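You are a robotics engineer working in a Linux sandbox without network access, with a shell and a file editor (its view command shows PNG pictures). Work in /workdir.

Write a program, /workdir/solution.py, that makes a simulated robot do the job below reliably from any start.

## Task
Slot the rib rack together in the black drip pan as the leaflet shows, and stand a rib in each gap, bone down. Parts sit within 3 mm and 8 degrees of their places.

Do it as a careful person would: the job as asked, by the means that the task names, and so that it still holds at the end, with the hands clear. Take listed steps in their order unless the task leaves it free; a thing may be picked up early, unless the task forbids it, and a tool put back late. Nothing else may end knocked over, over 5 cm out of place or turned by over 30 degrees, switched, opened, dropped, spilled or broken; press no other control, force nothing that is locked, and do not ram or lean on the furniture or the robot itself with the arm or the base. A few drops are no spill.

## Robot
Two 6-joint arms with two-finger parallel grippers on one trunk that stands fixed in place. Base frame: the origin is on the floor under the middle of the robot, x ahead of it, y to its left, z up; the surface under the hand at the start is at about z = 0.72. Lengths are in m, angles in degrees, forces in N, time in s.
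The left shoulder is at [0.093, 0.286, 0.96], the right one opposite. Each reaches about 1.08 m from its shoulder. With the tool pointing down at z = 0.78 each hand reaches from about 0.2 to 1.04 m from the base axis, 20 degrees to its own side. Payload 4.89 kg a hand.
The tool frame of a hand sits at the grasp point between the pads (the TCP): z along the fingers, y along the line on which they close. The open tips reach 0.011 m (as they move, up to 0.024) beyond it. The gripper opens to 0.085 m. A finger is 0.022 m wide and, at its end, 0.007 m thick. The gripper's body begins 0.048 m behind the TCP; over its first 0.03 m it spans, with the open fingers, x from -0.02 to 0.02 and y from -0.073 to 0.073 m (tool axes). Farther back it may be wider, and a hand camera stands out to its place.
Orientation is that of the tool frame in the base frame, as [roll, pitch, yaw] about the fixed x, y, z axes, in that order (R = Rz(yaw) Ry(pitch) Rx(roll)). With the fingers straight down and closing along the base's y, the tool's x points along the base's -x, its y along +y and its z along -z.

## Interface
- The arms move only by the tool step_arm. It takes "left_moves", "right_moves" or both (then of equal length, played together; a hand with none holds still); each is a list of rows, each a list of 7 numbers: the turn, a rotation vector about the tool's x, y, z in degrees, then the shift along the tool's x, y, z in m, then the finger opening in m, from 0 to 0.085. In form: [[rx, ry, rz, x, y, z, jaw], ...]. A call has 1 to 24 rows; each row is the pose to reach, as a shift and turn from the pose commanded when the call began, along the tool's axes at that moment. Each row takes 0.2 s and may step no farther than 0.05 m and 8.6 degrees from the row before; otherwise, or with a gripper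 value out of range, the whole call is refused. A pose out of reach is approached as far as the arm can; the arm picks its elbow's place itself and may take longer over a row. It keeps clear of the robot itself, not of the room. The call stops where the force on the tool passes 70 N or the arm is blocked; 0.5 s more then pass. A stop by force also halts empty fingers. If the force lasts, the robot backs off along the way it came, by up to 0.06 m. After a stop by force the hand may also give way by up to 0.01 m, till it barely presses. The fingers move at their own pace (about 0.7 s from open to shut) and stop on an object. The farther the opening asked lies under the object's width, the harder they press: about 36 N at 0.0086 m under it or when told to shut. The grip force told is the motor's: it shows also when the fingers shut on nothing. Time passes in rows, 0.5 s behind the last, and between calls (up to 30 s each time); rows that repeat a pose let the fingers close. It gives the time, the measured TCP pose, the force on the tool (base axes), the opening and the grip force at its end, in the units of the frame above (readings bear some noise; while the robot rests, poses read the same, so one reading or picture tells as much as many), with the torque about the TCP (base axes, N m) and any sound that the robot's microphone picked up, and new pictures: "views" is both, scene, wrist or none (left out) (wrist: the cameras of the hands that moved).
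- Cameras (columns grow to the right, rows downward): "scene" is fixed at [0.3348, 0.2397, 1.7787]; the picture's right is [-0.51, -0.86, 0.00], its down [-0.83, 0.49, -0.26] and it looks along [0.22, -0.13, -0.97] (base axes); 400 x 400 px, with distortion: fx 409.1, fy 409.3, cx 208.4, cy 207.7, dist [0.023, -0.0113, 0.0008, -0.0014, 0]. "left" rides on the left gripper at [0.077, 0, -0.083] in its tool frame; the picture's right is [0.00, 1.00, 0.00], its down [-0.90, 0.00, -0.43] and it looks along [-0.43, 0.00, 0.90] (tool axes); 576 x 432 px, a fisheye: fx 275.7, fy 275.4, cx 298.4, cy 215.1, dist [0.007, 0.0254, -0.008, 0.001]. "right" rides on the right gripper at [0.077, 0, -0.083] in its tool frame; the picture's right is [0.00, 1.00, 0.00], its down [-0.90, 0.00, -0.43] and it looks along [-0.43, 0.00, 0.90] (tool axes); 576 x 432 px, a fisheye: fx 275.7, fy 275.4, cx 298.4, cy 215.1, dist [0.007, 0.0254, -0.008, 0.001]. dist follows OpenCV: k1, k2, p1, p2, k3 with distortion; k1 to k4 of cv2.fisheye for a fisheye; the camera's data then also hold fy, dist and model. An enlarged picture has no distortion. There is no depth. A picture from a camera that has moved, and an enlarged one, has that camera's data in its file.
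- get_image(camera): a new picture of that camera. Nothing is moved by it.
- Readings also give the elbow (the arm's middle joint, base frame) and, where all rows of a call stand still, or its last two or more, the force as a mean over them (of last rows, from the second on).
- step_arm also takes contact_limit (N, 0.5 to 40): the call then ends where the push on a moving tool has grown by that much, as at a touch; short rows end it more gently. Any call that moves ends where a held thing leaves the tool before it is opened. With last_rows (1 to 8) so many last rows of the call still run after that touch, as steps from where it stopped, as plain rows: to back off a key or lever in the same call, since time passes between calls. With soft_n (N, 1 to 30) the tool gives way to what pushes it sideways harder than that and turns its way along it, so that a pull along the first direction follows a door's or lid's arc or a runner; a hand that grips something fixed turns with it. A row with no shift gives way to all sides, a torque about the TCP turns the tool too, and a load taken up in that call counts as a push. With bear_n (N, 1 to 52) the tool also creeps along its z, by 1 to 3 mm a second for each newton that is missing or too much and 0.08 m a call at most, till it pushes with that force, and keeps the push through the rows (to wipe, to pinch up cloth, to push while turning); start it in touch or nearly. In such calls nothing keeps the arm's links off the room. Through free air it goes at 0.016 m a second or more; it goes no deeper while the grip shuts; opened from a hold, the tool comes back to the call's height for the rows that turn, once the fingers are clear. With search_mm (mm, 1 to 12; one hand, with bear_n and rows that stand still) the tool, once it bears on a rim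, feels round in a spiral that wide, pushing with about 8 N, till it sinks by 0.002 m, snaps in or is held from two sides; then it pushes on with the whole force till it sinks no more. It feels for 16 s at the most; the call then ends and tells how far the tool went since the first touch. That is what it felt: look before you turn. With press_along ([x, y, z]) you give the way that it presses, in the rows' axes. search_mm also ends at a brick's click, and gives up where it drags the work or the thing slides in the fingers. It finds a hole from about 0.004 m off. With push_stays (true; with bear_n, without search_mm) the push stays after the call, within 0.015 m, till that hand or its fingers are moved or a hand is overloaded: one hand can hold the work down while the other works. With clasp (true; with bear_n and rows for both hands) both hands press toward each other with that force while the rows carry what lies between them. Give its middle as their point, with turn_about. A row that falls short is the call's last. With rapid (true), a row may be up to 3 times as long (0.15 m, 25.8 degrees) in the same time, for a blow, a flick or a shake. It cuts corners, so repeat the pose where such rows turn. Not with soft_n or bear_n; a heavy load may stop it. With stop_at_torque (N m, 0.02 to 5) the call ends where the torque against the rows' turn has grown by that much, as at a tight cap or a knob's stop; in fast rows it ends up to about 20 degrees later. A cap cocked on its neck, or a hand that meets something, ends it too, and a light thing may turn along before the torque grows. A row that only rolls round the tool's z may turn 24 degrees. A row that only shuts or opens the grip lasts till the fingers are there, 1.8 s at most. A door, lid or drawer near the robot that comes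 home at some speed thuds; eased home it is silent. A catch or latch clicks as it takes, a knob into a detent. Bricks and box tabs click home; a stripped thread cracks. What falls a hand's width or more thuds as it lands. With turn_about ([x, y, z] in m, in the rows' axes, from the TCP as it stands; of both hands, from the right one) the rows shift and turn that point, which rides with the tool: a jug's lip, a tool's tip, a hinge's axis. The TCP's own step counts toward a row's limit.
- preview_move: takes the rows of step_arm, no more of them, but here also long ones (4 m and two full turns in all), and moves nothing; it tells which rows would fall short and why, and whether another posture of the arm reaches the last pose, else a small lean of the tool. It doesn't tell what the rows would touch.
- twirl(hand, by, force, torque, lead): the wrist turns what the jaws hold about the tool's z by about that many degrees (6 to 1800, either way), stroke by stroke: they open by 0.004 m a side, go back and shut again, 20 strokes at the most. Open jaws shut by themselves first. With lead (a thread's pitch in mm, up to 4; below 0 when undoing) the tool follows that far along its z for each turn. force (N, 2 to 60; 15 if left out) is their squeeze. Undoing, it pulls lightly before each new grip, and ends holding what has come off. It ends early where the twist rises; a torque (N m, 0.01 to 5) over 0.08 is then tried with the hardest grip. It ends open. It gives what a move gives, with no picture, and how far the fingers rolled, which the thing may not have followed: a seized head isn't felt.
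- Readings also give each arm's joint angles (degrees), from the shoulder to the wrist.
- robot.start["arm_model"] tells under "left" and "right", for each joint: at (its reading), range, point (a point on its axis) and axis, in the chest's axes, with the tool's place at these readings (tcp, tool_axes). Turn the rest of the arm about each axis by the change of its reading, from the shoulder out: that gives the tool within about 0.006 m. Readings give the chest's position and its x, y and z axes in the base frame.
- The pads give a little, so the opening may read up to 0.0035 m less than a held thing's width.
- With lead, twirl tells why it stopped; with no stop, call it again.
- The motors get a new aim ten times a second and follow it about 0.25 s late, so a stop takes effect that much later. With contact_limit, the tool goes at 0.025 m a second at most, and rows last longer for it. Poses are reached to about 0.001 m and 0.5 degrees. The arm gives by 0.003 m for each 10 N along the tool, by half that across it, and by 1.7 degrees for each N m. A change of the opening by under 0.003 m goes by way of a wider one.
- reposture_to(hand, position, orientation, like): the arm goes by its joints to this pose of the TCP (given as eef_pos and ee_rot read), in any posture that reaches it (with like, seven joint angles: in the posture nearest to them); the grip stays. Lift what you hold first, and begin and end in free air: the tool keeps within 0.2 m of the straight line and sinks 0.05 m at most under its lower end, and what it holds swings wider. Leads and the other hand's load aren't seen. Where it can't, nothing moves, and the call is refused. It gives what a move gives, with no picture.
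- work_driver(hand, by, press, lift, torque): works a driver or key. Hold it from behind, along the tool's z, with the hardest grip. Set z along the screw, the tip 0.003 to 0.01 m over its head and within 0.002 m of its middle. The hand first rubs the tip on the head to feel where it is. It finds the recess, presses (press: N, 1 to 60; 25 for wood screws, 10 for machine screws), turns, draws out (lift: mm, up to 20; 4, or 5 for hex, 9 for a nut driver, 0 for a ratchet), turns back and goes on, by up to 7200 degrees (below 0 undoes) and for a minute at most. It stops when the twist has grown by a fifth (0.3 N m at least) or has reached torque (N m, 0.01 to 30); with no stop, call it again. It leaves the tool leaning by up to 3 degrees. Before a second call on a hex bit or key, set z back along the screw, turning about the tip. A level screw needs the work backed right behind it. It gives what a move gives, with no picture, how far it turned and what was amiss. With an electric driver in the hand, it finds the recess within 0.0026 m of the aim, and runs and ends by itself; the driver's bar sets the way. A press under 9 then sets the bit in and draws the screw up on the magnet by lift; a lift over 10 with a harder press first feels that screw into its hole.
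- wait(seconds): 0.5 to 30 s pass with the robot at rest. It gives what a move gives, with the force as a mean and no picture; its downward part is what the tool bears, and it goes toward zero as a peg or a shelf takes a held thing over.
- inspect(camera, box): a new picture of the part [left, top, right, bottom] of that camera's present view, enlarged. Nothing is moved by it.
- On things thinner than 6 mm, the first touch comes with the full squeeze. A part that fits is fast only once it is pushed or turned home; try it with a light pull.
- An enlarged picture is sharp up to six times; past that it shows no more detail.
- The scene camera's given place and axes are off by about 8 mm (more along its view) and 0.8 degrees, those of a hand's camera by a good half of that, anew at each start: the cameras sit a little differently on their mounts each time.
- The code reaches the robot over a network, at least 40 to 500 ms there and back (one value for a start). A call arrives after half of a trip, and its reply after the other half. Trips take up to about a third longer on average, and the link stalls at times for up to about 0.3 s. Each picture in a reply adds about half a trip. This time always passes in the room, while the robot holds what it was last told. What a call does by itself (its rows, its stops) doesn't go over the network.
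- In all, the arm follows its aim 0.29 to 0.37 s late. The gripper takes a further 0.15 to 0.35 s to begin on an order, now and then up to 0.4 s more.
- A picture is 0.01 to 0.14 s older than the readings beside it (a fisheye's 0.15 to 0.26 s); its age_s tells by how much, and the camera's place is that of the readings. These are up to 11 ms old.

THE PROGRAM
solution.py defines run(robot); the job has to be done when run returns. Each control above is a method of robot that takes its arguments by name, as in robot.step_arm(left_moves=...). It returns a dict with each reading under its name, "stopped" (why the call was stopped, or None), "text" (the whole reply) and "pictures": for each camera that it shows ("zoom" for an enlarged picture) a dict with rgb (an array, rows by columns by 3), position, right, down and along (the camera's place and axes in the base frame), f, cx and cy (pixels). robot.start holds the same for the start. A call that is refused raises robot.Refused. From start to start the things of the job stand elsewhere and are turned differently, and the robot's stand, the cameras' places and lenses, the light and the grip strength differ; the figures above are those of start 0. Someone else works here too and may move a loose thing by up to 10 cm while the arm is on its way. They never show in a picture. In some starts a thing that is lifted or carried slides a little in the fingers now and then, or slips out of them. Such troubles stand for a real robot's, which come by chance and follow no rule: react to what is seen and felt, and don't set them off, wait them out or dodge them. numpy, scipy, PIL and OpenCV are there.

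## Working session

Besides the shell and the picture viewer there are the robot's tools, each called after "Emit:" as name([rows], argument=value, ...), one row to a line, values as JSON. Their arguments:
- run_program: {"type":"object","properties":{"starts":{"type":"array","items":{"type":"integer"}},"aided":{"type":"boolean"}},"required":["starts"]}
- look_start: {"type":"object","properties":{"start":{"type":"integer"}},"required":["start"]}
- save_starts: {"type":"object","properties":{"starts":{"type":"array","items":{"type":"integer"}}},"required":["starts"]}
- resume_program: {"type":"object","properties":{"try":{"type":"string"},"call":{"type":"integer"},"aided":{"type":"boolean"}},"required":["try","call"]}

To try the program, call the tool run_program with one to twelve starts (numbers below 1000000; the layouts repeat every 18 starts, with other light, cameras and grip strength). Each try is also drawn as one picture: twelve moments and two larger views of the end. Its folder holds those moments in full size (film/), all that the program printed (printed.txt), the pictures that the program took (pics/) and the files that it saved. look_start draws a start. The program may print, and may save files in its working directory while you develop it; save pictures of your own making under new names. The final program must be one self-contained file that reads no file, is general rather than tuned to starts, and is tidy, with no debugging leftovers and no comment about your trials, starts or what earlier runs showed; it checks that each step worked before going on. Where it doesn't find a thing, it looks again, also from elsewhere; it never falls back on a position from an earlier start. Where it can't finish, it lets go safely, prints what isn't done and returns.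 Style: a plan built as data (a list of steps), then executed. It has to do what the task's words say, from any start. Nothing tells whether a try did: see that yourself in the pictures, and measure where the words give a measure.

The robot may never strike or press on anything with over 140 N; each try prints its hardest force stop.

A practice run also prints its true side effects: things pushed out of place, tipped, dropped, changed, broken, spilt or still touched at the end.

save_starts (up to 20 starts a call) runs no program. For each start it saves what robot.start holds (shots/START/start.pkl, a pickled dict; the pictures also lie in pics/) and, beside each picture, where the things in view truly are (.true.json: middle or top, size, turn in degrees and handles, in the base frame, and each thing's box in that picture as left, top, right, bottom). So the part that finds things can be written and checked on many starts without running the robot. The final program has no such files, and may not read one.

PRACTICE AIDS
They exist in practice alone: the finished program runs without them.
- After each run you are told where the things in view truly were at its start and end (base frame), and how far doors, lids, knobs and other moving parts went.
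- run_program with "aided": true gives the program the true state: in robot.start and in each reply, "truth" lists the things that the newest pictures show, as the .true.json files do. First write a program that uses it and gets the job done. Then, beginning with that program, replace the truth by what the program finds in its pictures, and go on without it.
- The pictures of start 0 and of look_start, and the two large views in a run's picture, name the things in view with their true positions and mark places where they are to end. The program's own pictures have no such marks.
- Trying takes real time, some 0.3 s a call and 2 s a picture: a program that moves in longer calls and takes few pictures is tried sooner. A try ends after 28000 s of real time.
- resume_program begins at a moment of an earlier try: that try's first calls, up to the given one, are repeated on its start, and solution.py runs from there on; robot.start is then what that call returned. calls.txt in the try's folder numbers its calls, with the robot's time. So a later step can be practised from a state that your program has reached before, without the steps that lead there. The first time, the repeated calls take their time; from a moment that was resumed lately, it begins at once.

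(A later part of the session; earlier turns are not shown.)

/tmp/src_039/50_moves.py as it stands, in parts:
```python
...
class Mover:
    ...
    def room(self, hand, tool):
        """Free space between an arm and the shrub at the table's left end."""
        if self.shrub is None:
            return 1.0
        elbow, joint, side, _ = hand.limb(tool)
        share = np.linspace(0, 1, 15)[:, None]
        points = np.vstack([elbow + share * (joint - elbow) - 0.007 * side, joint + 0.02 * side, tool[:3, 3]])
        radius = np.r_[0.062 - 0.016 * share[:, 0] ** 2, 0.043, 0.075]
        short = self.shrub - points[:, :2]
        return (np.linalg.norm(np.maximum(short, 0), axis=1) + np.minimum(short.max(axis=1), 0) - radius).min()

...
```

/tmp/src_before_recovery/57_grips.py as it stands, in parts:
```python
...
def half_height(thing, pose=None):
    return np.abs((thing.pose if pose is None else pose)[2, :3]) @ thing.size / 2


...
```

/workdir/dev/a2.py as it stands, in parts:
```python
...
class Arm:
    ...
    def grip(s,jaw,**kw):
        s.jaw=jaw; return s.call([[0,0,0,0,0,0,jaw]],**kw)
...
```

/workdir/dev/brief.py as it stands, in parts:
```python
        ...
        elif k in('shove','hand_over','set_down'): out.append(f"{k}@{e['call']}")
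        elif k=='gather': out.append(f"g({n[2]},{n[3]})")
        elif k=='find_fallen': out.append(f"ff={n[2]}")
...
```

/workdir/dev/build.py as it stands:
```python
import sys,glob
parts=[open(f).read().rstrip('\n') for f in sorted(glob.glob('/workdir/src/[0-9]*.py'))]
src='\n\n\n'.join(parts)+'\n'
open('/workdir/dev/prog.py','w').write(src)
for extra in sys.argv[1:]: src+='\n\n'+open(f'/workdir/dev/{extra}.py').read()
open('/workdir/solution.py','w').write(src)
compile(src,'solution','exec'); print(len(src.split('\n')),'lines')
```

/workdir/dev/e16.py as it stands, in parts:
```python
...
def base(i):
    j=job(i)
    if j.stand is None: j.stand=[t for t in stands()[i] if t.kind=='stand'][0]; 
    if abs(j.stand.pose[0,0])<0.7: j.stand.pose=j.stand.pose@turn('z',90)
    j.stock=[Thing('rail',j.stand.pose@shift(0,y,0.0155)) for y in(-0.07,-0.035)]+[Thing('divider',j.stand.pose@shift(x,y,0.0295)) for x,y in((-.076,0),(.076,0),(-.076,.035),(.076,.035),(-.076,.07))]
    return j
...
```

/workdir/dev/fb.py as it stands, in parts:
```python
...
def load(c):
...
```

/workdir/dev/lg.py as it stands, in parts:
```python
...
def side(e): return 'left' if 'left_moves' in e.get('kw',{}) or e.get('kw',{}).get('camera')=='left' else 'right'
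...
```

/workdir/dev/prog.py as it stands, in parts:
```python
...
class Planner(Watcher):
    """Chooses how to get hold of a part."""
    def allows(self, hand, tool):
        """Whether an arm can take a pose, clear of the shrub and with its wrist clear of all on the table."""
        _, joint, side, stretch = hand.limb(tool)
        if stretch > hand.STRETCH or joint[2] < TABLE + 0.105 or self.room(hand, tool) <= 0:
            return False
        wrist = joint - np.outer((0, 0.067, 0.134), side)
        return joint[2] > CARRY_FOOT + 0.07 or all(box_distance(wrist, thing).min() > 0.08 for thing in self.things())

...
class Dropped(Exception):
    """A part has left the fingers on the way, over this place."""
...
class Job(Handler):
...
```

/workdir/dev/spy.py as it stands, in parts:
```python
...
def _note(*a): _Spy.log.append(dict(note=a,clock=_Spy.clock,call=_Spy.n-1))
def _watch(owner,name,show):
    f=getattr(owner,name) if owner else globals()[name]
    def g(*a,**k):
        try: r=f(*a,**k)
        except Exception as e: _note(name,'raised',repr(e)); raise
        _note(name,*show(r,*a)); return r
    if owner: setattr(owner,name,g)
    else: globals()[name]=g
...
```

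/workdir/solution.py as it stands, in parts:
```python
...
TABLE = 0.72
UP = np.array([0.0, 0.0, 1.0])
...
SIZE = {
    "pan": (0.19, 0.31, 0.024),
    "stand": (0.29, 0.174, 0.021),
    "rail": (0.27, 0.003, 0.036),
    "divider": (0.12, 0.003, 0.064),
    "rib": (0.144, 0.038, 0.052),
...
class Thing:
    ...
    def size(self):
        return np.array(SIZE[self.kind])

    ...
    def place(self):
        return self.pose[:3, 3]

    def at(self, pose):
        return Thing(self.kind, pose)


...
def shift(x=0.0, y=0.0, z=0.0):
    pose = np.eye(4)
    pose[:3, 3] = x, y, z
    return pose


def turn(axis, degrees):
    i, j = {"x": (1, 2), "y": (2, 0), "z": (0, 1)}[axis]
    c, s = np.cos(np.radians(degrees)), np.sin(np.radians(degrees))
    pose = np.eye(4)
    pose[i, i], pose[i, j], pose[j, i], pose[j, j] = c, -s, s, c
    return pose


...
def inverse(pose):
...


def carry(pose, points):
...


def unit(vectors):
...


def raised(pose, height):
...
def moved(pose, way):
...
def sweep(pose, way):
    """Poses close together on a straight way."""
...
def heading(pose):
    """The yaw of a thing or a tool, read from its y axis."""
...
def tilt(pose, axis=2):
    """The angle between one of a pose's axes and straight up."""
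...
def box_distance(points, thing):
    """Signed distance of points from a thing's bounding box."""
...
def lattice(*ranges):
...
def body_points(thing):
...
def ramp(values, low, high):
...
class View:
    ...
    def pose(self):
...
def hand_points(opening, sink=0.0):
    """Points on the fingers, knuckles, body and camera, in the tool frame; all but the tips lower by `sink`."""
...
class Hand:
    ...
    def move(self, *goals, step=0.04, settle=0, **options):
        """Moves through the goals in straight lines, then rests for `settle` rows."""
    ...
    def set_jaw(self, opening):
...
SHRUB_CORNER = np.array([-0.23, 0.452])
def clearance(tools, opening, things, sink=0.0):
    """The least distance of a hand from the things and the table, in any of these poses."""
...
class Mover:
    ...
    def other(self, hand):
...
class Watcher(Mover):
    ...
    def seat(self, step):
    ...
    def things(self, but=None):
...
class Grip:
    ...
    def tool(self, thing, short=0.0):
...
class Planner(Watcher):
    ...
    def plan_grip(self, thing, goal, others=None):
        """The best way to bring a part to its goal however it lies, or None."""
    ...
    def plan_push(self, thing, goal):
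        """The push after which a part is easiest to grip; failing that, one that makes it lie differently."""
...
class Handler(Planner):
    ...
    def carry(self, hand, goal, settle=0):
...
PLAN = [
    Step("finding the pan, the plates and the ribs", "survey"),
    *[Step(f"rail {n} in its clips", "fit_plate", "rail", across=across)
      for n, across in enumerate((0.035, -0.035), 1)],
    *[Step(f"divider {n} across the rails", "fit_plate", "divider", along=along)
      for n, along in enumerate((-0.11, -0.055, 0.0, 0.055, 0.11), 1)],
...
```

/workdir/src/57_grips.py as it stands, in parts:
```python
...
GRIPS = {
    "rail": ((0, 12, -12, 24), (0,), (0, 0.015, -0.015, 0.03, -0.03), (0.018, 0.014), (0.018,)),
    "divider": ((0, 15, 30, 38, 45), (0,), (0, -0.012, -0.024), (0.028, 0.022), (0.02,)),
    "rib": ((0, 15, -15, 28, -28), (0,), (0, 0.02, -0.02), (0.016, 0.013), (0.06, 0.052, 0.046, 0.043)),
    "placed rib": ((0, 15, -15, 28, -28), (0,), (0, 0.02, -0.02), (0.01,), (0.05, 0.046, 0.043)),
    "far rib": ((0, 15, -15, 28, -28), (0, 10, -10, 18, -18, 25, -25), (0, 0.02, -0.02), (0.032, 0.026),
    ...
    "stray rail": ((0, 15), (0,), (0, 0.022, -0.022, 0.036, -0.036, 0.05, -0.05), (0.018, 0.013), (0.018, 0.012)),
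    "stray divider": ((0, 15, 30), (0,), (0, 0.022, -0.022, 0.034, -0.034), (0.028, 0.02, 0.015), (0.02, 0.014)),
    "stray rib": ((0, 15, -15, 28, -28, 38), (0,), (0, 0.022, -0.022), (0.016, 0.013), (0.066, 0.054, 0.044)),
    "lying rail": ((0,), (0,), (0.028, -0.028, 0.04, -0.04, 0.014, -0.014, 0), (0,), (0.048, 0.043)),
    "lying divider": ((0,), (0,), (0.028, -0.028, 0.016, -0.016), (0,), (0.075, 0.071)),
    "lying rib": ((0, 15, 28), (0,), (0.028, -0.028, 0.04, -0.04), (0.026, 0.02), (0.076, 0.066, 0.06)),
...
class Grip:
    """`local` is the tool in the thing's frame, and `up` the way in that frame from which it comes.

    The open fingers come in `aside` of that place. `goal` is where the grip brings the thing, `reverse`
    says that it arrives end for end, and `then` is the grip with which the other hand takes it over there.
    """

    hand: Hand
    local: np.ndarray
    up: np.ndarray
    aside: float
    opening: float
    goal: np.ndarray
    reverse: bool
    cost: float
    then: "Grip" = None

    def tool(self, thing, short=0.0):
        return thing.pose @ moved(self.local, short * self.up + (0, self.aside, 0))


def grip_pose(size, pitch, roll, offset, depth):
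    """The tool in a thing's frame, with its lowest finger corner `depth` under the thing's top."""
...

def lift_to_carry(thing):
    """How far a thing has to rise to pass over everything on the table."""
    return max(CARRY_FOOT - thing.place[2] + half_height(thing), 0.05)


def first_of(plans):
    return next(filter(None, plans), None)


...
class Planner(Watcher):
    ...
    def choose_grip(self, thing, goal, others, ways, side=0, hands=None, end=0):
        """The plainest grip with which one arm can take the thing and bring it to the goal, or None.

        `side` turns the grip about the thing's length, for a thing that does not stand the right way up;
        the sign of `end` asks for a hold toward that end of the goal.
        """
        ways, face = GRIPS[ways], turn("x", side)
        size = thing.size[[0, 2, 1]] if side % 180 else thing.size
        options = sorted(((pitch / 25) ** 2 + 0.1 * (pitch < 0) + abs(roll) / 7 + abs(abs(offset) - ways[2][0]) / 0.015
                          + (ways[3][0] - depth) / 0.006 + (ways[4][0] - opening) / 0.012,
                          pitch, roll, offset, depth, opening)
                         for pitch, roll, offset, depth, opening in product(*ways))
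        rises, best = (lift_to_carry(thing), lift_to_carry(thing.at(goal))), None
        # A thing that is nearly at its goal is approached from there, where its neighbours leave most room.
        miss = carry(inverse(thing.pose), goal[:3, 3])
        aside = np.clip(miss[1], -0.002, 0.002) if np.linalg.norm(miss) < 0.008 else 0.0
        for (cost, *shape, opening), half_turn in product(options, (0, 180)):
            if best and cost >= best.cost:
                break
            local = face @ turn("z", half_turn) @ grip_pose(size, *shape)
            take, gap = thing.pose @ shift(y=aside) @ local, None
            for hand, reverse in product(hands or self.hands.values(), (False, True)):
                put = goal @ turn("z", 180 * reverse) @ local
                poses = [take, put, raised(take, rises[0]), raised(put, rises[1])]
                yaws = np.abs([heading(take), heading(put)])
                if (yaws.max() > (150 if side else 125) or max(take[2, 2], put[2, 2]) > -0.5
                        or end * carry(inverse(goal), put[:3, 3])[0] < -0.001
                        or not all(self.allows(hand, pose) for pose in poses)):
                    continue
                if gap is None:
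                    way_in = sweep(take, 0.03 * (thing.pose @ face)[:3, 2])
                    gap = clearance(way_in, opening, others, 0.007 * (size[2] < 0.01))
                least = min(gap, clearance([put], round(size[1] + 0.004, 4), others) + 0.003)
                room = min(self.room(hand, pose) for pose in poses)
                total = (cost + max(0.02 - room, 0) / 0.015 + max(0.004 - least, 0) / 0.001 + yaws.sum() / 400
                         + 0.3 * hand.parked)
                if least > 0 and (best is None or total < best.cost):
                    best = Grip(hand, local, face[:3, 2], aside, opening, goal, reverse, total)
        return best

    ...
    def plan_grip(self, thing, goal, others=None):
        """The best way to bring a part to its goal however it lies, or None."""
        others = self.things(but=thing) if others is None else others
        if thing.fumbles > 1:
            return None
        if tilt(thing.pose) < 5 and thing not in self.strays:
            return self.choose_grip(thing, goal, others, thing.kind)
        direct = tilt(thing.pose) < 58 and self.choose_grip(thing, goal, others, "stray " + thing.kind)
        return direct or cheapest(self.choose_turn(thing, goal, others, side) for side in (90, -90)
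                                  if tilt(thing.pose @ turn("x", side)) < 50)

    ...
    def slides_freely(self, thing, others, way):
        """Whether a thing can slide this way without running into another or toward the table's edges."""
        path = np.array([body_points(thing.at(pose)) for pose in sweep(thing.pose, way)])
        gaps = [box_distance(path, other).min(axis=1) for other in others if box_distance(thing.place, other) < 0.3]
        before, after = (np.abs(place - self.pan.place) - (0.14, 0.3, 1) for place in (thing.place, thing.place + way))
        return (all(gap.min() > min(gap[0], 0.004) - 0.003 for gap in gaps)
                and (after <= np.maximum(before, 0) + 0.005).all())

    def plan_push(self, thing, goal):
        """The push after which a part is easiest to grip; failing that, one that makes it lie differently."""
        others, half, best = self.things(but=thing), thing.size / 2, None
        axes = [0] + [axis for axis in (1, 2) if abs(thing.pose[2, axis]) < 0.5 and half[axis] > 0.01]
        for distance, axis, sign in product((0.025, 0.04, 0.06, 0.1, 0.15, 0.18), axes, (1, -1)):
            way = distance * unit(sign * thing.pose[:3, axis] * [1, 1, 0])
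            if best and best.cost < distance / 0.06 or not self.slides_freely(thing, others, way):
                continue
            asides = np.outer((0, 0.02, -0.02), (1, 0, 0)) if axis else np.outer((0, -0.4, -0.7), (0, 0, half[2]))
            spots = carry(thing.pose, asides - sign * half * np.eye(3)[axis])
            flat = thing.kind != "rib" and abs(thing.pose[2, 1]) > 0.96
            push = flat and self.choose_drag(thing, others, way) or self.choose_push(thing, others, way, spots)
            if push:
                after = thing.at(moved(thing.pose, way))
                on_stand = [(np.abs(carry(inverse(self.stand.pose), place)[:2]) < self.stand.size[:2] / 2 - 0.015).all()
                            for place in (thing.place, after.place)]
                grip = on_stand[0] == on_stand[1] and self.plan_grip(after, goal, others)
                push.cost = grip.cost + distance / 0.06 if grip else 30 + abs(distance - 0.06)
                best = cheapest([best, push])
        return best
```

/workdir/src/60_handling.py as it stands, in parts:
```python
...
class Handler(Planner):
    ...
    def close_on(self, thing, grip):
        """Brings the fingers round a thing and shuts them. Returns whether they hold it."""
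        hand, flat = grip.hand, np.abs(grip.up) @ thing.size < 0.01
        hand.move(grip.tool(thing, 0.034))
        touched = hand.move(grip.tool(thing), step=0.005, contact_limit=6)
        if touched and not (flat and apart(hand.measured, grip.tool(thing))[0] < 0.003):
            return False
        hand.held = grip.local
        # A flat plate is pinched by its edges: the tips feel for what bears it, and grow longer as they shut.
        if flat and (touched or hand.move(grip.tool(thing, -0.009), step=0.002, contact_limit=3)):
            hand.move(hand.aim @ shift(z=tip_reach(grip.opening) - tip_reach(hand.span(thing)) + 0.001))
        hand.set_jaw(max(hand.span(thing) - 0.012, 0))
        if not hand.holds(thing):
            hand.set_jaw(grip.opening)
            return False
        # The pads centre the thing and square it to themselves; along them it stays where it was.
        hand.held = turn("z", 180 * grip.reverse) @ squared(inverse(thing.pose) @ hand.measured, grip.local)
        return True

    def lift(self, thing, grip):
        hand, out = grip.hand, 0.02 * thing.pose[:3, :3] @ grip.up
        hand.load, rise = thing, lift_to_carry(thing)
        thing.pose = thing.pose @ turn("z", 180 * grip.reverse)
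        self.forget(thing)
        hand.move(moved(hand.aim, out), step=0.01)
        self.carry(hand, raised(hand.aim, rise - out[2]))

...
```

View /tmp/m1.png

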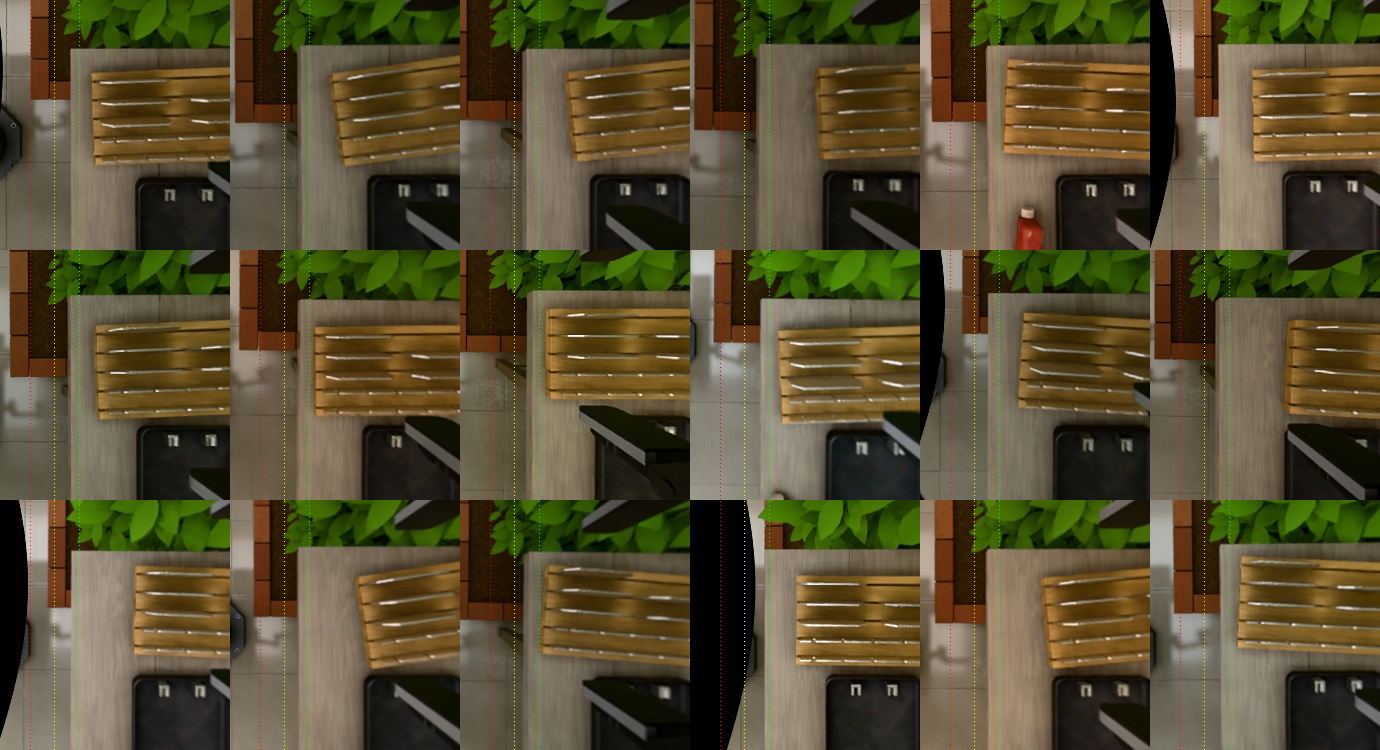

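```bash
cd /workdir; python3 - <<'E'
import re
def sub(f,a,b):
    s=open(f).read(); assert s.count(a)==1,(f,a,s.count(a)); open(f,'w').write(s.replace(a,b))
sub('src/50_moves.py','''        points = np.vstack([elbow + share * (joint - elbow) - 0.007 * side, joint + 0.02 * side, tool[:3, 3]])
        radius = np.r_[0.062 - 0.016 * share[:, 0] ** 2, 0.043, 0.075]
''','''        points = np.vstack([elbow + share * (joint - elbow) - 0.007 * side, joint + np.outer((0.02, -0.134), side),
                            carry(tool, lattice([0], [0], (-0.242, -0.12, 0)))])
        radius = np.r_[0.062 - 0.016 * share[:, 0] ** 2, 0.043, 0.06, 0.06, 0.06, 0.075]
''')
E
cat > dev/e18.py <<'E'
from e16 import *
def gap(t,others):
    P=carry(t.pose,t.size*lattice(np.linspace(-.5,.5,60),[0],np.linspace(-.5,.5,22)))
    return min(min(box_distance(P,o).min() for o in others),P[:,2].min()-TABLE+0.001)
def topple(t,others,way):
    foot=shift(z=-np.sign(t.pose[2,2])*t.size[2]/2)
    while abs(t.pose[2,2])>0.012:
        n=t.at(t.pose@foot@turn('x',way)@inverse(foot))
        if gap(n,others)<0.0012: break
        t.pose=n.pose
def lean(i,case,seed):
    rng=np.random.default_rng(seed*100+i); j=base(i); plates=[s for s in PLAN if s.action=='fit_plate']
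    kind='rail' if case[0]=='r' else 'divider'; h=SIZE[kind][2]
    n=1 if kind=='rail' else int(rng.integers(2,7))
    if case[1]=='n': n=int(rng.integers(2,5))
    if kind=='rail': j.rack=plates[:1]; j.stock=j.stock[2:]
    else: j.rack=plates[:n]; j.stock=j.stock[n+1:]
    for _ in range(3000):
        x=rng.normal(0,.015) if kind=='rail' else rng.choice((-.076,.076))+rng.normal(0,.02)
        if case[1]=='p': foot=j.stand.pose@shift(x,-0.087-0.0025-rng.uniform(0,.004),-0.009); way=1
        elif case[1]=='s': foot=j.pan.pose@shift(x,0.155+0.0025+rng.uniform(0,.004),-0.0105)@turn('z',heading(j.stand.pose)-heading(j.pan.pose))@shift(0,rng.uniform(0,.012)); way=-1
        elif case[1]=='n': foot=j.stand.pose@shift(x,rng.uniform(-.03,.04),0.012); way=-1
        t=Thing(kind,foot@turn('x',5*way)@shift(z=h/2)@turn('x',180*(len(case)>2)))
        if gap(t,j.things())<0.0012: continue
        topple(t,j.things(),way)
        if 12<min(tilt(t.pose),180-tilt(t.pose))<82: break
    else: return None
    j.strays=[t]; return j,t,plates[n],way
def f(a):
    s=lean(*a)
    if s is None: return a,'-'
    j,t,st,way=s; t0=time.time(); out=[(t.place[:2]-j.pan.place[:2]).round(3).tolist(),f'tilt {tilt(t.pose):.0f}']
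    for k in range(5):
        g=j.plan_grip(t,j.seat(st))
        if g: out.append(f'GRIP {g.hand.side[0]}{g.cost:.1f}'); break
        u=j.plan_push(t,j.seat(st))
        if not u: out.append('NOPUSH'); break
        w=u.stroke if u.on_top else u.stroke-0.01*unit(u.stroke)
        t.pose=moved(t.pose,w); topple(t,j.things(t),way)
        out.append(f"[{'drag' if u.on_top else 'push'} {u.hand.side[0]} {(w[:2]*1000).round()} {u.cost:.1f} ->{tilt(t.pose):.0f}]")
    else: out.append('FAIL')
    return a,*out,f'{time.time()-t0:.0f}s'
if __name__=='__main__':
    from multiprocessing import Pool
    with Pool(2) as p:
        for o in p.imap(f,[(i,c,int(sys.argv[2]) if len(sys.argv)>2 else 0) for c in sys.argv[1].split(',') for i in range(18)]):
            if o[1]!='-': print(*o,flush=True)
E
cd dev; python3 build.py; cp good_039.txt ../solution.py; export OMP_NUM_THREADS=1 OPENBLAS_NUM_THREADS=1; time python3 e18.py rp,rs,dp,ds,dn > /tmp/lean0.txt; cut -c1-200 /tmp/lean0.txt | sed 's/\. / /g' | awk '{print}' | cut -c1-170
```

```text
2152 lines
Still running in the background as job /tmp/bash_jobs.1000/47eeead2c9ad (pid 13882).
```

```bash
cut -c1-230 /tmp/lean0.txt | sed 's/\. / /g; s/  */ /g'
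```

```text
(0, 'rp', 0) [-0.027, 0.173] tilt 53 [push l [-100 -3.] 3.7 ->53] GRIP l2.0 11s
(1, 'rp', 0) [0.009, 0.178] tilt 39 [push l [-149 -21.] 2.7 ->39] GRIP r0.2 16s
(2, 'rp', 0) [0.022, 0.182] tilt 50 [push l [-149 -16.] 4.4 ->50] GRIP r1.9 15s
(3, 'rp', 0) [0.076, 0.173] tilt 43 GRIP r4.4 1s
(4, 'rp', 0) [-0.06, 0.176] tilt 47 NOPUSH 8s
(5, 'rp', 0) [-0.017, 0.164] tilt 37 [push r [100 2.] 4.3 ->38] GRIP r2.6 21s
(6, 'rp', 0) [-0.01, 0.163] tilt 28 [push r [40 1.] 30.0 ->28] [push l [-60 -2.] 30.0 ->28] [push r [60 2.] 30.0 ->28] [push l [-60 -2.] 30.0 ->28] [push r [60 2.] 30.0 ->28] FAIL 110s
(7, 'rp', 0) [-0.046, 0.164] tilt 35 [push l [-60 -1.] 2.7 ->35] GRIP r1.7 21s
(9, 'rp', 0) [-0.05, 0.164] tilt 36 [push r [-40 -1.] 2.4 ->36] GRIP r1.7 11s
(10, 'rp', 0) [-0.035, 0.174] tilt 45 [push r [60 -3.] 30.0 ->45] [push r [60 -3.] 30.0 ->45] NOPUSH 39s
(11, 'rp', 0) [0.049, 0.165] tilt 36 [push r [40 -2.] 3.0 ->36] GRIP r2.3 9s
(12, 'rp', 0) [0.05, 0.174] tilt 66 [push l [-60 2.] 30.0 ->66] [push r [60 -2.] 30.0 ->66] [push l [-60 2.] 30.0 ->66] [push r [60 -2.] 30.0 ->66] [push l [-60 2.] 30.0 ->66] FAIL 21s
(13, 'rp', 0) [0.087, 0.181] tilt 34 GRIP r1.7 0s
(14, 'rp', 0) [-0.046, 0.175] tilt 42 [push r [150 -10.] 5.0 ->42] GRIP r2.5 16s
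(15, 'rp', 0) [-0.027, 0.163] tilt 38 [push r [60 0.] 30.0 ->38] [push l [-60 0.] 30.0 ->38] [push r [60 0.] 30.0 ->38] [push l [-60 0.] 30.0 ->38] [push r [60 0.] 30.0 ->38] FAIL 111s
(16, 'rp', 0) [0.038, 0.172] tilt 29 [push l [25 2.] 5.2 ->32] GRIP r3.9 18s
(17, 'rp', 0) [-0.029, 0.178] tilt 58 [push r [60 -3.] 30.0 ->58] [push r [60 -3.] 30.0 ->58] NOPUSH 22s
(0, 'rs', 0) [0.001, 0.184] tilt 44 [push r [60 2.] 30.0 ->44] [push l [-60 -2.] 30.0 ->44] [push r [60 2.] 30.0 ->44] [push l [-60 -2.] 30.0 ->44] [push r [60 2.] 30.0 ->44] FAIL 151s
(1, 'rs', 0) [-0.015, 0.181] tilt 51 [push l [-99 -14.] 6.9 ->51] GRIP r5.3 29s
(2, 'rs', 0) [0.0, 0.183] tilt 55 [push l [-99 -10.] 9.2 ->55] GRIP l7.5 19s
(3, 'rs', 0) [0.029, 0.18] tilt 41 [push l [-150 -8.] 3.1 ->41] GRIP r0.6 20s
(4, 'rs', 0) [-0.009, 0.184] tilt 43 [push r [60 -3.] 30.0 ->43] [push l [-60 3.] 30.0 ->43] [push r [60 -3.] 30.0 ->43] [push l [-60 3.] 30.0 ->43] [push r [60 -3.] 30.0 ->43] FAIL 106s
(5, 'rs', 0) [-0.012, 0.177] tilt 33 [push r [-100 -2.] 8.3 ->33] GRIP r6.7 9s
(6, 'rs', 0) [0.015, 0.173] tilt 32 [push l [-60 -2.] 30.0 ->32] [push l [-100 -3.] 5.2 ->32] GRIP r3.6 28s
(7, 'rs', 0) [-0.0, 0.178] tilt 26 [push r [60 1.] 30.0 ->26] [push l [-60 -1.] 30.0 ->26] [push r [60 1.] 30.0 ->26] [push l [-60 -1.] 30.0 ->26] [push r [60 1.] 30.0 ->26] FAIL 31s
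(8, 'rs', 0) [-0.013, 0.188] tilt 69 [push r [60 0.] 30.0 ->69] [push l [-60 0.] 30.0 ->69] [push r [60 0.] 30.0 ->69] [push l [-60 0.] 30.0 ->69] [push r [60 0.] 30.0 ->69] FAIL 114s
(9, 'rs', 0) [-0.013, 0.176] tilt 33 [push r [60 2.] 30.0 ->33] [push r [-60 -2.] 30.0 ->33] [push r [60 2.] 30.0 ->33] [push r [-60 -2.] 30.0 ->33] [push r [60 2.] 30.0 ->33] FAIL 37s
(10, 'rs', 0) [-0.015, 0.181] tilt 45 [push r [60 -3.] 30.0 ->45] [push l [-180 9.] 7.7 ->45] GRIP l4.7 61s
(11, 'rs', 0) [0.001, 0.178] tilt 37 [push r [-100 5.] 3.4 ->37] GRIP r1.7 7s
(12, 'rs', 0) [0.001, 0.181] tilt 71 [push r [60 -2.] 30.0 ->71] [push l [-60 2.] 30.0 ->71] [push r [60 -2.] 30.0 ->71] [push l [-60 2.] 30.0 ->71] [push r [60 -2.] 30.0 ->71] FAIL 112s
(13, 'rs', 0) [-0.007, 0.179] tilt 35 [push r [-99 -14.] 2.3 ->35] GRIP r0.6 20s
(14, 'rs', 0) [0.012, 0.179] tilt 42 [push r [60 -4.] 30.0 ->42] [push l [-60 4.] 30.0 ->42] [push r [60 -4.] 30.0 ->42] [push l [-60 4.] 30.0 ->42] [push r [60 -4.] 30.0 ->42] FAIL 116s
(15, 'rs', 0) [-0.021, 0.174] tilt 30 [push l [-100 0.] 5.3 ->30] GRIP l3.7 10s
(16, 'rs', 0) [-0.012, 0.176] tilt 33 [push l [-100 -9.] 3.7 ->33] GRIP r2.1 17s
(17, 'rs', 0) [0.018, 0.179] tilt 54 [push r [60 -3.] 30.0 ->54] [push l [-60 3.] 30.0 ->54] [push r [60 -3.] 30.0 ->54] [push l [-60 3.] 30.0 ->54] [push r [60 -3.] 30.0 ->54] FAIL 103s
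(0, 'dp', 0) [0.044, 0.165] tilt 55 [push l [100 3.] 10.4 ->57] [push l [-60 -2.] 30.0 ->57] [push l [60 2.] 30.0 ->57] [push l [-60 -2.] 30.0 ->57] [push l [60 2.] 30.0 ->57] FAIL 23s
(1, 'dp', 0) [0.097, 0.177] tilt 60 [push l [-59 -8.] 30.0 ->60] NOPUSH 12s
(2, 'dp', 0) [-0.066, 0.161] tilt 48 GRIP r4.8 1s
(3, 'dp', 0) [-0.081, 0.156] tilt 37 GRIP r2.2 0s
(4, 'dp', 0) [0.021, 0.16] tilt 45 GRIP r3.6 1s
(5, 'dp', 0) [0.044, 0.156] tilt 41 GRIP r2.8 0s
(6, 'dp', 0) [0.086, 0.156] tilt 37 GRIP r1.8 0s
(7, 'dp', 0) [0.036, 0.156] tilt 38 GRIP l7.0 1s
(8, 'dp', 0) [-0.149, 0.174] tilt 62 [push r [60 0.] 30.0 ->62] [push r [60 0.] 30.0 ->62] [push r [60 0.] 30.0 ->62] [push l [60 0.] 30.0 ->62] [push l [-60 0.] 30.0 ->62] FAIL 16s
(9, 'dp', 0) [0.044, 0.157] tilt 38 GRIP r2.8 0s
(10, 'dp', 0) [0.042, 0.158] tilt 43 GRIP r3.3 0s
(11, 'dp', 0) [-0.001, 0.158] tilt 38 GRIP r1.3 0s
(12, 'dp', 0) [-0.005, 0.169] tilt 58 [push l [-100 3.] 3.3 ->60] [push r [60 -2.] 30.0 ->60] [push r [60 -2.] 30.0 ->60] [push l [-60 2.] 30.0 ->60] [push r [60 -2.] 30.0 ->60] FAIL 13s
(13, 'dp', 0) [0.076, 0.166] tilt 47 GRIP r2.3 0s
(14, 'dp', 0) [-0.001, 0.16] tilt 43 GRIP r2.2 0s
(15, 'dp', 0) [0.086, 0.154] tilt 37 GRIP r1.9 0s
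(16, 'dp', 0) [0.136, 0.165] tilt 52 GRIP r2.8 0s
(17, 'dp', 0) [0.037, 0.163] tilt 52 GRIP r7.0 1s
(0, 'ds', 0) [-0.07, 0.192] tilt 46 GRIP l4.1 0s
(1, 'ds', 0) [0.087, 0.197] tilt 61 [push l [40 6.] 30.0 ->61] [push l [-59 -8.] 30.0 ->61] [push l [59 8.] 30.0 ->61] [push l [-59 -8.] 30.0 ->61] [push l [59 8.] 30.0 ->61] FAIL 14s
(2, 'ds', 0) [-0.089, 0.187] tilt 52 GRIP r9.9 0s
(3, 'ds', 0) [-0.128, 0.181] tilt 25 GRIP r0.0 0s
(4, 'ds', 0) [0.074, 0.186] tilt 49 [push l [-150 8.] 10.3 ->49] GRIP l7.8 8s
(5, 'ds', 0) [0.049, 0.184] tilt 42 [push l [-60 -1.] 4.3 ->42] GRIP r3.3 5s
(6, 'ds', 0) [0.111, 0.183] tilt 38 [push l [-180 -6.] 5.8 ->38] GRIP r2.8 1s
(7, 'ds', 0) [0.082, 0.185] tilt 42 [push l [-180 -3.] 5.2 ->42] GRIP l2.2 5s
(8, 'ds', 0) [-0.103, 0.196] tilt 61 [push r [60 0.] 30.0 ->61] [push r [60 0.] 30.0 ->61] [push l [60 0.] 30.0 ->61] [push l [60 0.] 30.0 ->61] [push l [-60 0.] 30.0 ->61] FAIL 50s
(9, 'ds', 0) [0.08, 0.187] tilt 34 GRIP r1.6 0s
(10, 'ds', 0) [0.063, 0.186] tilt 48 [push l [-150 8.] 9.1 ->48] GRIP l6.6 7s
(11, 'ds', 0) [-0.047, 0.185] tilt 51 [push r [-60 3.] 4.5 ->51] GRIP r3.5 5s
```

```bash
cd /workdir/dev; tail -n +66 /tmp/lean0.txt | cut -c1-230 | sed 's/\. / /g; s/  */ /g'; cat > w1.py <<'E'
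from lg import *
from collections import defaultdict
F=defaultdict(list)
for d in glob.glob('/workdir/runs/038_*'):
    kind=None
    log=pickle.load(open(d+'/log.pkl','rb'))
    for e in log:
        if 'note' in e:
            if e['note'][0]=='close_on': kind=e['note'][1]
            continue
        if 'left_force' in e and 'carry' in e['stack'] and 'lower' in e['stack'] and 'park' not in e['stack']: F[kind].append(e[side(e)+'_force'][2])
for k,v in F.items(): print(k,np.median(v),len(v))
E
python3 w1.py
```

```text
(12, 'ds', 0) [-0.054, 0.189] tilt 63 [push r [60 -2.] 30.0 ->63] [push l [60 -2.] 30.0 ->63] [push l [60 -2.] 30.0 ->63] [push l [-60 2.] 30.0 ->63] [push l [60 -2.] 30.0 ->63] FAIL 50s
(13, 'ds', 0) [-0.071, 0.178] tilt 35 GRIP r1.4 0s
(14, 'ds', 0) [0.058, 0.188] tilt 32 [push l [-150 10.] 4.5 ->32] GRIP r1.9 2s
(15, 'ds', 0) [0.092, 0.181] tilt 42 [push l [-150 0.] 5.8 ->42] GRIP l3.3 11s
(16, 'ds', 0) [0.086, 0.187] tilt 52 [push l [40 3.] 30.0 ->52] [push l [-60 -5.] 30.0 ->52] [push l [60 5.] 30.0 ->52] [push l [-60 -5.] 30.0 ->52] [push l [60 5.] 30.0 ->52] FAIL 17s
(17, 'ds', 0) [0.084, 0.189] tilt 52 [push l [60 -3.] 30.0 ->52] [push l [-60 3.] 30.0 ->52] [push l [60 -3.] 30.0 ->52] [push l [-60 3.] 30.0 ->52] [push l [60 -3.] 30.0 ->52] FAIL 43s
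(0, 'dn', 0) [0.056, 0.283] tilt 72 [push l [40 1.] 7.5 ->72] GRIP l6.8 16s
(1, 'dn', 0) [0.08, 0.311] tilt 33 [push l [-40 -6.] 30.0 ->33] [push l [25 3.] 30.0 ->33] [push l [25 3.] 30.0 ->33] [push l [-40 -6.] 30.0 ->33] [push l [25 3.] 30.0 ->33] FAIL 3s
(2, 'dn', 0) [-0.076, 0.281] tilt 60 [push l [-60 -6.] 30.0 ->60] GRIP r4.2 8s
(3, 'dn', 0) [-0.029, 0.294] tilt 23 GRIP l6.7 0s
rail -2.1500000000000004 72
divider -1.7 181
rib -2.3 144
```

```bash
cd /workdir; cmp solution.py dev/good_039.txt && echo same; tail -n +76 /tmp/lean0.txt | cut -c1-230 | sed 's/\. / /g; s/  */ /g'; pgrep -fa e18; grep -n "0.242, -0.12" src/50_moves.py
```

```text
same
(4, 'dn', 0) [0.064, 0.278] tilt 62 [push l [60 -3.] 30.0 ->62] GRIP l5.0 13s
(5, 'dn', 0) [0.091, 0.285] tilt 35 [push l [-60 -1.] 30.0 ->35] [push l [-150 -3.] 7.3 ->90] [drag r [ 1 -40.] 2.5 ->90] GRIP r1.8 9s
(6, 'dn', 0) [-0.005, 0.278] tilt 36 [push r [60 2.] 30.0 ->36] [push l [60 2.] 30.0 ->36] [push l [-60 -2.] 30.0 ->36] [push l [60 2.] 30.0 ->36] [push l [-60 -2.] 30.0 ->36] FAIL 5s
(7, 'dn', 0) [0.022, 0.277] tilt 46 [push l [60 1.] 30.0 ->46] GRIP l5.2 10s
(8, 'dn', 0) [0.048, 0.282] tilt 22 [push l [-150 0.] 3.8 ->58] [push r [-40 0.] 30.0 ->58] [push r [40 0.] 30.0 ->58] [push r [-40 0.] 30.0 ->58] [push r [40 0.] 30.0 ->58] FAIL 18s
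(9, 'dn', 0) [-0.096, 0.316] tilt 33 [push r [-40 -1.] 30.0 ->33] [push r [40 1.] 30.0 ->33] [push r [-40 -1.] 30.0 ->33] [push r [40 1.] 30.0 ->33] [push r [-40 -1.] 30.0 ->33] FAIL 4s
(10, 'dn', 0) [-0.093, 0.325] tilt 44 [push l [-40 2.] 30.0 ->44] [push r [60 -3.] 30.0 ->44] NOPUSH 15s
(11, 'dn', 0) [0.154, 0.248] tilt 27 NOPUSH 2s
(12, 'dn', 0) [0.144, 0.272] tilt 16 [push l [-180 6.] 6.7 ->51] [push l [-40 1.] 6.6 ->51] GRIP l6.0 13s
(13, 'dn', 0) [0.139, 0.302] tilt 43 [push l [-59 -8.] 30.0 ->43] [push r [59 8.] 30.0 ->43] [push l [-59 -8.] 30.0 ->43] [push r [59 8.] 30.0 ->43] [push l [-59 -8.] 30.0 ->43] FAIL 38s
(14, 'dn', 0) [-0.129, 0.322] tilt 67 [push l [25 -2.] 30.0 ->67] [push r [-40 3.] 30.0 ->67] [push l [40 -3.] 30.0 ->67] [push r [-40 3.] 30.0 ->67] [push l [40 -3.] 30.0 ->67] FAIL 34s
(15, 'dn', 0) [0.041, 0.267] tilt 67 [push l [60 0.] 30.0 ->67] [push l [-60 0.] 30.0 ->67] [push l [60 0.] 30.0 ->67] [push l [-60 0.] 30.0 ->67] [push l [60 0.] 30.0 ->67] FAIL 39s
(16, 'dn', 0) [0.133, 0.294] tilt 37 [push l [-60 -5.] 30.0 ->37] [push l [60 5.] 30.0 ->37] [push l [-60 -5.] 30.0 ->37] [push l [60 5.] 30.0 ->37] [push l [-60 -5.] 30.0 ->37] FAIL 5s
(17, 'dn', 0) [-0.095, 0.342] tilt 29 [push r [60 -3.] 30.0 ->29] [push l [60 -3.] 30.0 ->90] NOPUSH 24s
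34:                            carry(tool, lattice([0], [0], (-0.242, -0.12, 0)))])
```

```bash
cd /workdir; cp -r src dev/src_043; python3 - <<'E'
def sub(f,a,b):
    s=open(f).read(); assert s.count(a)==1,(f,a,s.count(a)); open(f,'w').write(s.replace(a,b))
G='src/57_grips.py'
sub(G,'''    "stray divider": ((0, 15, 30), (0,), (0, 0.022, -0.022, 0.034, -0.034), (0.028, 0.02, 0.015), (0.02, 0.014)),
''','''    "stray divider": ((0, 15, 30), (0,), (0, 0.022, -0.022, 0.034, -0.034), (0.028, 0.02, 0.015), (0.02, 0.014)),
    "leaning rail": ((0, 15), (0,), (0, 0.025, -0.025, 0.05, -0.05, 0.07, -0.07), (0.018, 0.012), (0.026,)),
    "leaning divider": ((0, 15, 30), (0,), (0, 0.022, -0.022, 0.036, -0.036), (0.026, 0.018), (0.026,)),
''')
sub(G,'''    says that it arrives end for end, and `then` is the grip with which the other hand takes it over there.
    """
''','''    says that it arrives end for end, and `then` is the grip with which the other hand takes it over there.
    A grip that `rights` a leaning plate stands it up before the fingers shut.
    """
''')
sub(G,'''    cost: float
    then: "Grip" = None

    def tool(self, thing, short=0.0):
        return''','''    cost: float
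    rights: bool
    then: "Grip" = None

    def tool(self, thing, short=0.0):
        if self.rights:
            return raised(righting(thing, self.local)[0][0], short)
        return''')
sub(G,'''def lift_to_carry(thing):''','''def righted(plate, share=1.0):
    """The pose of a leaning plate when it has turned about its foot this share of the way to upright."""
    foot, lean = shift(z=-plate.size[2] / 2), np.degrees(np.arctan2(plate.pose[2, 1], plate.pose[2, 2]))
    return plate.pose @ foot @ turn("x", -share * lean) @ inverse(foot)


def righting(plate, local):
    """The tool poses and openings with which the fingers lead a leaning plate's top edge up into this hold."""
    tool, top = righted(plate) @ local, (0, 0, plate.size[2] / 2)
    edges = [carry(righted(plate, share), top) for share in np.linspace(0, 1, 5)]
    depth = edges[-1][2] - carry(tool, hand_points(0.026))[:, 2].min()
    start = (depth - 0.007) * UP - 0.008 * unit(plate.pose[:3, 2] * (1, 1, 0))
    return [(moved(tool, edge - edges[-1] + rest * start), round(0.01 + 0.016 * rest, 3))
            for edge, rest in zip(edges, np.linspace(1, 0, 5))]


def lift_to_carry(thing):''')
sub(G,'''        ways, face = GRIPS[ways], turn("x", side)
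''','''        rights, ways, face = "leaning" in ways, GRIPS[ways], turn("x", side)
        pose_held = righted(thing) if rights else thing.pose
''')
sub(G,'''            take, gap = thing.pose @ shift(y=aside) @ local, None
''','''            take, gap = pose_held @ shift(y=aside) @ local, None
            stages = righting(thing, local) if rights else [(take, opening)]
''')
sub(G,'''                poses = [take, put, raised(take, rises[0]), raised(put, rises[1])]
''','''                poses = [stages[0][0], put, raised(take, rises[0]), raised(put, rises[1])]
''')
sub(G,'''                    way_in = sweep(take, 0.03 * (thing.pose @ face)[:3, 2])
                    gap = clearance(way_in, opening, others, 0.007 * (size[2] < 0.01))
''','''                    way_in = sweep(stages[0][0], 0.03 * (pose_held @ face)[:3, 2])
                    gap = min([clearance(way_in, opening, others, 0.007 * (size[2] < 0.01)),
                               *(clearance([tool], jaw, others) for tool, jaw in stages[1:])])
''')
sub(G,'''goal, reverse, total)
''','''goal, reverse, total, rights)
''')
sub(G,'''        direct = tilt(thing.pose) < 58 and self.choose_grip(thing, goal, others, "stray " + thing.kind)
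''','''        direct = first_of(self.choose_grip(thing, goal, others, way + thing.kind)
                          for way, least, most in (("stray ", 0, 58), ("leaning ", 8, 64))
                          if way + thing.kind in GRIPS and least <= tilt(thing.pose) < most)
''')
sub(G,'''        before, after = (np.abs(place - self.pan.place) - (0.14, 0.3, 1) for place in (thing.place, thing.place + way))
''','''        before, after = (np.abs(place[:2] - self.shrub + SHRUB_CORNER + (0.018, 0)) - (0.158, 0.3)
                         for place in (thing.place, thing.place + way))
''')
sub(G,'''"""The push after which a part is easiest to grip; failing that, one that makes it lie differently."""''','''"""The push after which a part is easiest to grip; failing that, one that brings it into the open."""''')
sub(G,'''else 30 + abs(distance - 0.06)
''','''else 30 - openness(after, others)
''')
sub(G,'''def first_of(plans):''','''def openness(thing, others):
    """How free a thing lies, from 0 to 1."""
    points = body_points(thing)
    beside = [other for other in others if other.place[2] + half_height(other) > points[:, 2].min() + 0.004]
    return ramp(np.min([box_distance(points, other) for other in beside], axis=0, initial=1), 0, 0.04).mean()


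def first_of(plans):''')
H='src/60_handling.py'
sub(H,'''        hand.held = grip.local
''','''        if grip.rights and not self.stand_up(thing, grip):
            return False
        hand.held = grip.local
''')
sub(H,'''    def lift(self, thing, grip):''','''    def stand_up(self, plate, grip):
        """Leads a leaning plate upright between the narrowing fingers. Returns whether it gave way."""
        for tool, opening in righting(plate, grip.local)[1:]:
            grip.hand.jaw = opening
            if grip.hand.move(tool, step=0.004, contact_limit=8):
                grip.hand.set_jaw(grip.opening)
                return False
        plate.pose = righted(plate)
        return True

    def lift(self, thing, grip):''')
E
grep -n "def ramp" -A3 src/*.py; cd dev; python3 build.py; cp good_039.txt ../solution.py; sed -i "s/out.append(f'GRIP {g.hand.side\[0\]}{g.cost:.1f}'); break/out.append(f'{\"RIGHT\" if g.rights else \"TURN\" if g.then else \"GRIP\"} {g.hand.side[0]}{g.cost:.1f}'); break/" e18.py; export OMP_NUM_THREADS=1 OPENBLAS_NUM_THREADS=1; timeout 560 python3 e18.py dp,ds,dn,rp,rs > /tmp/lean1.txt; cut -c1-230 /tmp/lean1.txt | sed 's/\. / /g; s/  */ /g' | grep -v "tilt [0-9]* GRIP"
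```

```text
src/20_camera.py:10:def ramp(values, low, high):
src/20_camera.py-11-    return np.clip((values - low) / (high - low), 0, 1)
src/20_camera.py-12-
src/20_camera.py-13-
2199 lines
(0, 'dp', 0) [0.044, 0.165] tilt 55 RIGHT l1.5 1s
(1, 'dp', 0) [0.097, 0.177] tilt 60 RIGHT l1.5 0s
(8, 'dp', 0) [-0.149, 0.174] tilt 62 RIGHT r0.0 0s
(12, 'dp', 0) [-0.005, 0.169] tilt 58 RIGHT l0.0 0s
(1, 'ds', 0) [0.087, 0.197] tilt 61 RIGHT l0.2 0s
(4, 'ds', 0) [0.074, 0.186] tilt 49 RIGHT r0.4 0s
(5, 'ds', 0) [0.049, 0.184] tilt 42 RIGHT r0.4 0s
(6, 'ds', 0) [0.111, 0.183] tilt 38 RIGHT l0.0 0s
(7, 'ds', 0) [0.082, 0.185] tilt 42 RIGHT l0.0 0s
(8, 'ds', 0) [-0.103, 0.196] tilt 61 RIGHT r0.0 0s
(10, 'ds', 0) [0.063, 0.186] tilt 48 RIGHT l0.0 0s
(11, 'ds', 0) [-0.047, 0.185] tilt 51 RIGHT r0.0 0s
(12, 'ds', 0) [-0.054, 0.189] tilt 63 RIGHT r0.9 0s
(14, 'ds', 0) [0.058, 0.188] tilt 32 RIGHT l0.0 0s
(15, 'ds', 0) [0.092, 0.181] tilt 42 RIGHT l0.0 0s
(16, 'ds', 0) [0.086, 0.187] tilt 52 RIGHT l0.0 0s
(17, 'ds', 0) [0.084, 0.189] tilt 52 RIGHT l0.0 0s
(0, 'dn', 0) [0.056, 0.283] tilt 72 [push l [40 1.] 7.5 ->72] TURN l6.8 17s
(1, 'dn', 0) [0.08, 0.311] tilt 33 [push l [25 3.] 29.5 ->33] [push l [25 3.] 29.4 ->33] [push l [-25 -3.] 29.5 ->33] [push l [25 3.] 29.4 ->33] [push l [-25 -3.] 29.5 ->33] FAIL 4s
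(2, 'dn', 0) [-0.076, 0.281] tilt 60 [push l [-40 -4.] 3.1 ->60] RIGHT r2.4 4s
(4, 'dn', 0) [0.064, 0.278] tilt 62 [push l [-150 8.] 2.5 ->62] RIGHT r0.0 7s
(5, 'dn', 0) [0.091, 0.285] tilt 35 [push l [-100 -2.] 2.0 ->35] RIGHT r0.4 1s
(6, 'dn', 0) [-0.005, 0.278] tilt 36 RIGHT r2.9 0s
(7, 'dn', 0) [0.022, 0.277] tilt 46 [push l [-40 -1.] 4.9 ->46] RIGHT l4.3 6s
(8, 'dn', 0) [0.048, 0.282] tilt 22 RIGHT r8.5 0s
(9, 'dn', 0) [-0.096, 0.316] tilt 33 [push r [-60 -2.] 8.6 ->33] GRIP r7.6 2s
(10, 'dn', 0) [-0.093, 0.325] tilt 44 [push l [-40 2.] 3.4 ->44] RIGHT l2.7 4s
(11, 'dn', 0) [0.154, 0.248] tilt 27 RIGHT r9.1 0s
(12, 'dn', 0) [0.144, 0.272] tilt 16 [push l [-150 5.] 3.9 ->51] NOPUSH 10s
(13, 'dn', 0) [0.139, 0.302] tilt 43 [push l [-99 -14.] 2.0 ->43] RIGHT r0.4 3s
(14, 'dn', 0) [-0.129, 0.322] tilt 67 [push r [-40 3.] 29.2 ->67] [push r [25 -2.] 29.3 ->67] [push r [-25 2.] 29.2 ->67] [push r [25 -2.] 29.3 ->67] [push r [-25 2.] 29.2 ->67] FAIL 56s
(15, 'dn', 0) [0.041, 0.267] tilt 67 [push l [-180 0.] 29.0 ->90] TURN r1.8 14s
(16, 'dn', 0) [0.133, 0.294] tilt 37 [push l [-100 -9.] 29.5 ->37] [push l [-100 -9.] 9.5 ->37] RIGHT r7.8 5s
(17, 'dn', 0) [-0.095, 0.342] tilt 29 RIGHT r6.7 0s
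(0, 'rp', 0) [-0.027, 0.173] tilt 53 [push l [-100 -3.] 3.7 ->53] GRIP l2.0 15s
(1, 'rp', 0) [0.009, 0.178] tilt 39 RIGHT l4.8 2s
(2, 'rp', 0) [0.022, 0.182] tilt 50 RIGHT l8.0 2s
(4, 'rp', 0) [-0.06, 0.176] tilt 47 RIGHT r6.2 2s
(5, 'rp', 0) [-0.017, 0.164] tilt 37 [push r [100 2.] 4.3 ->38] GRIP r2.6 28s
(6, 'rp', 0) [-0.01, 0.163] tilt 28 RIGHT l3.4 1s
(7, 'rp', 0) [-0.046, 0.164] tilt 35 RIGHT l6.9 2s
```

```bash
cd /workdir/dev; pkill -f e18.py; cat > lean.py <<'E'
# ---- dev only: drops plates so that they lean; no ribs
_run0=_run
class _Lean: n={}; plan={}
def _run(robot):
    rng=np.random.default_rng(int(np.asarray(robot.start['pictures']['scene']['rgb']).sum()))
    _Lean.plan={('rail',int(rng.integers(0,2))):'ps'[rng.integers(2)],('divider',0):'n',('divider',2):'p',('divider',4):'s'}; _Lean.rng=rng
    PLAN[:]=[s for s in PLAN if s.action in('survey','fit_plate','withdraw')]
    _note('plan',_Lean.plan); _run0(robot)
_insert=Job.insert
def _dropping(self,hand,step):
    k=_Lean.n[step.part]=_Lean.n.get(step.part,-1)+1; case=_Lean.plan.get((step.part,k))
    if not case: return _insert(self,hand,step)
    h=SIZE[step.part][2]; S=self.stand.pose@turn('z',180*(self.stand.pose[0,0]<0))
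    for x in ((0,) if step.part=='rail' else (-0.07,-0.1,-0.04,0.03)):
      for roll in (24,16):
        if case=='p': foot=S@shift(x,-0.087-0.009,0.004)@turn('x',roll)
        elif case=='s': foot=S@shift(x,-0.087-0.001,0.004); foot[1,3]=self.pan.place[1]+0.155+0.009; foot=foot@turn('x',-roll)
        else:
            near=[carry(inverse(S),p.place) for p in self.stock if abs(carry(inverse(S),p.place)[0]-x)<0.06]
            if not near: continue
            foot=S@shift(x,min(p[1] for p in near)-0.044,0.04)@turn('x',-10)
        for half in (0,180):
            place=foot@shift(z=h/2)@turn('z',half); tool=place@hand.held
            if abs(heading(tool))<120 and all(self.allows(hand,raised(tool,r)) for r in(0,0.1)) and clearance([tool],0.016,self.things())>0.002:
                self.carry(hand,raised(tool,0.1)); hand.move(raised(tool,0.03)); hand.move(tool,step=0.005,contact_limit=5)
                hand.load=None; hand.set_jaw(0.016); hand.move(raised(hand.aim,0.1),step=0.02); _note('SLIP',step.part+'-'+case,hand.aim.copy())
                raise Dropped(place[:3,3])
    return _insert(self,hand,step)
Job.insert=_dropping
_choose=Planner.choose_grip
def _prefer(self,thing,goal,others,ways,*a):
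    if ways.startswith('stray') and not a and thing.kind!='rib' and 8<tilt(thing.pose) and not thing.fumbles:
        g=_choose(self,thing,goal,others,'leaning '+thing.kind)
        if g: return g
    return _choose(self,thing,goal,others,ways,*a)
Planner.choose_grip=_prefer
_watch(Handler,'stand_up',lambda r,s,p,g:(r,g.hand.force))
E
sed -i "s/elif k=='gather'/elif k=='stand_up': out.append(f\"UP{'' if n[1] else 'NO'}@{e['call']}\")\n        elif k=='gather'/" brief.py; python3 build.py spy lean
```

```text
2291 lines
```

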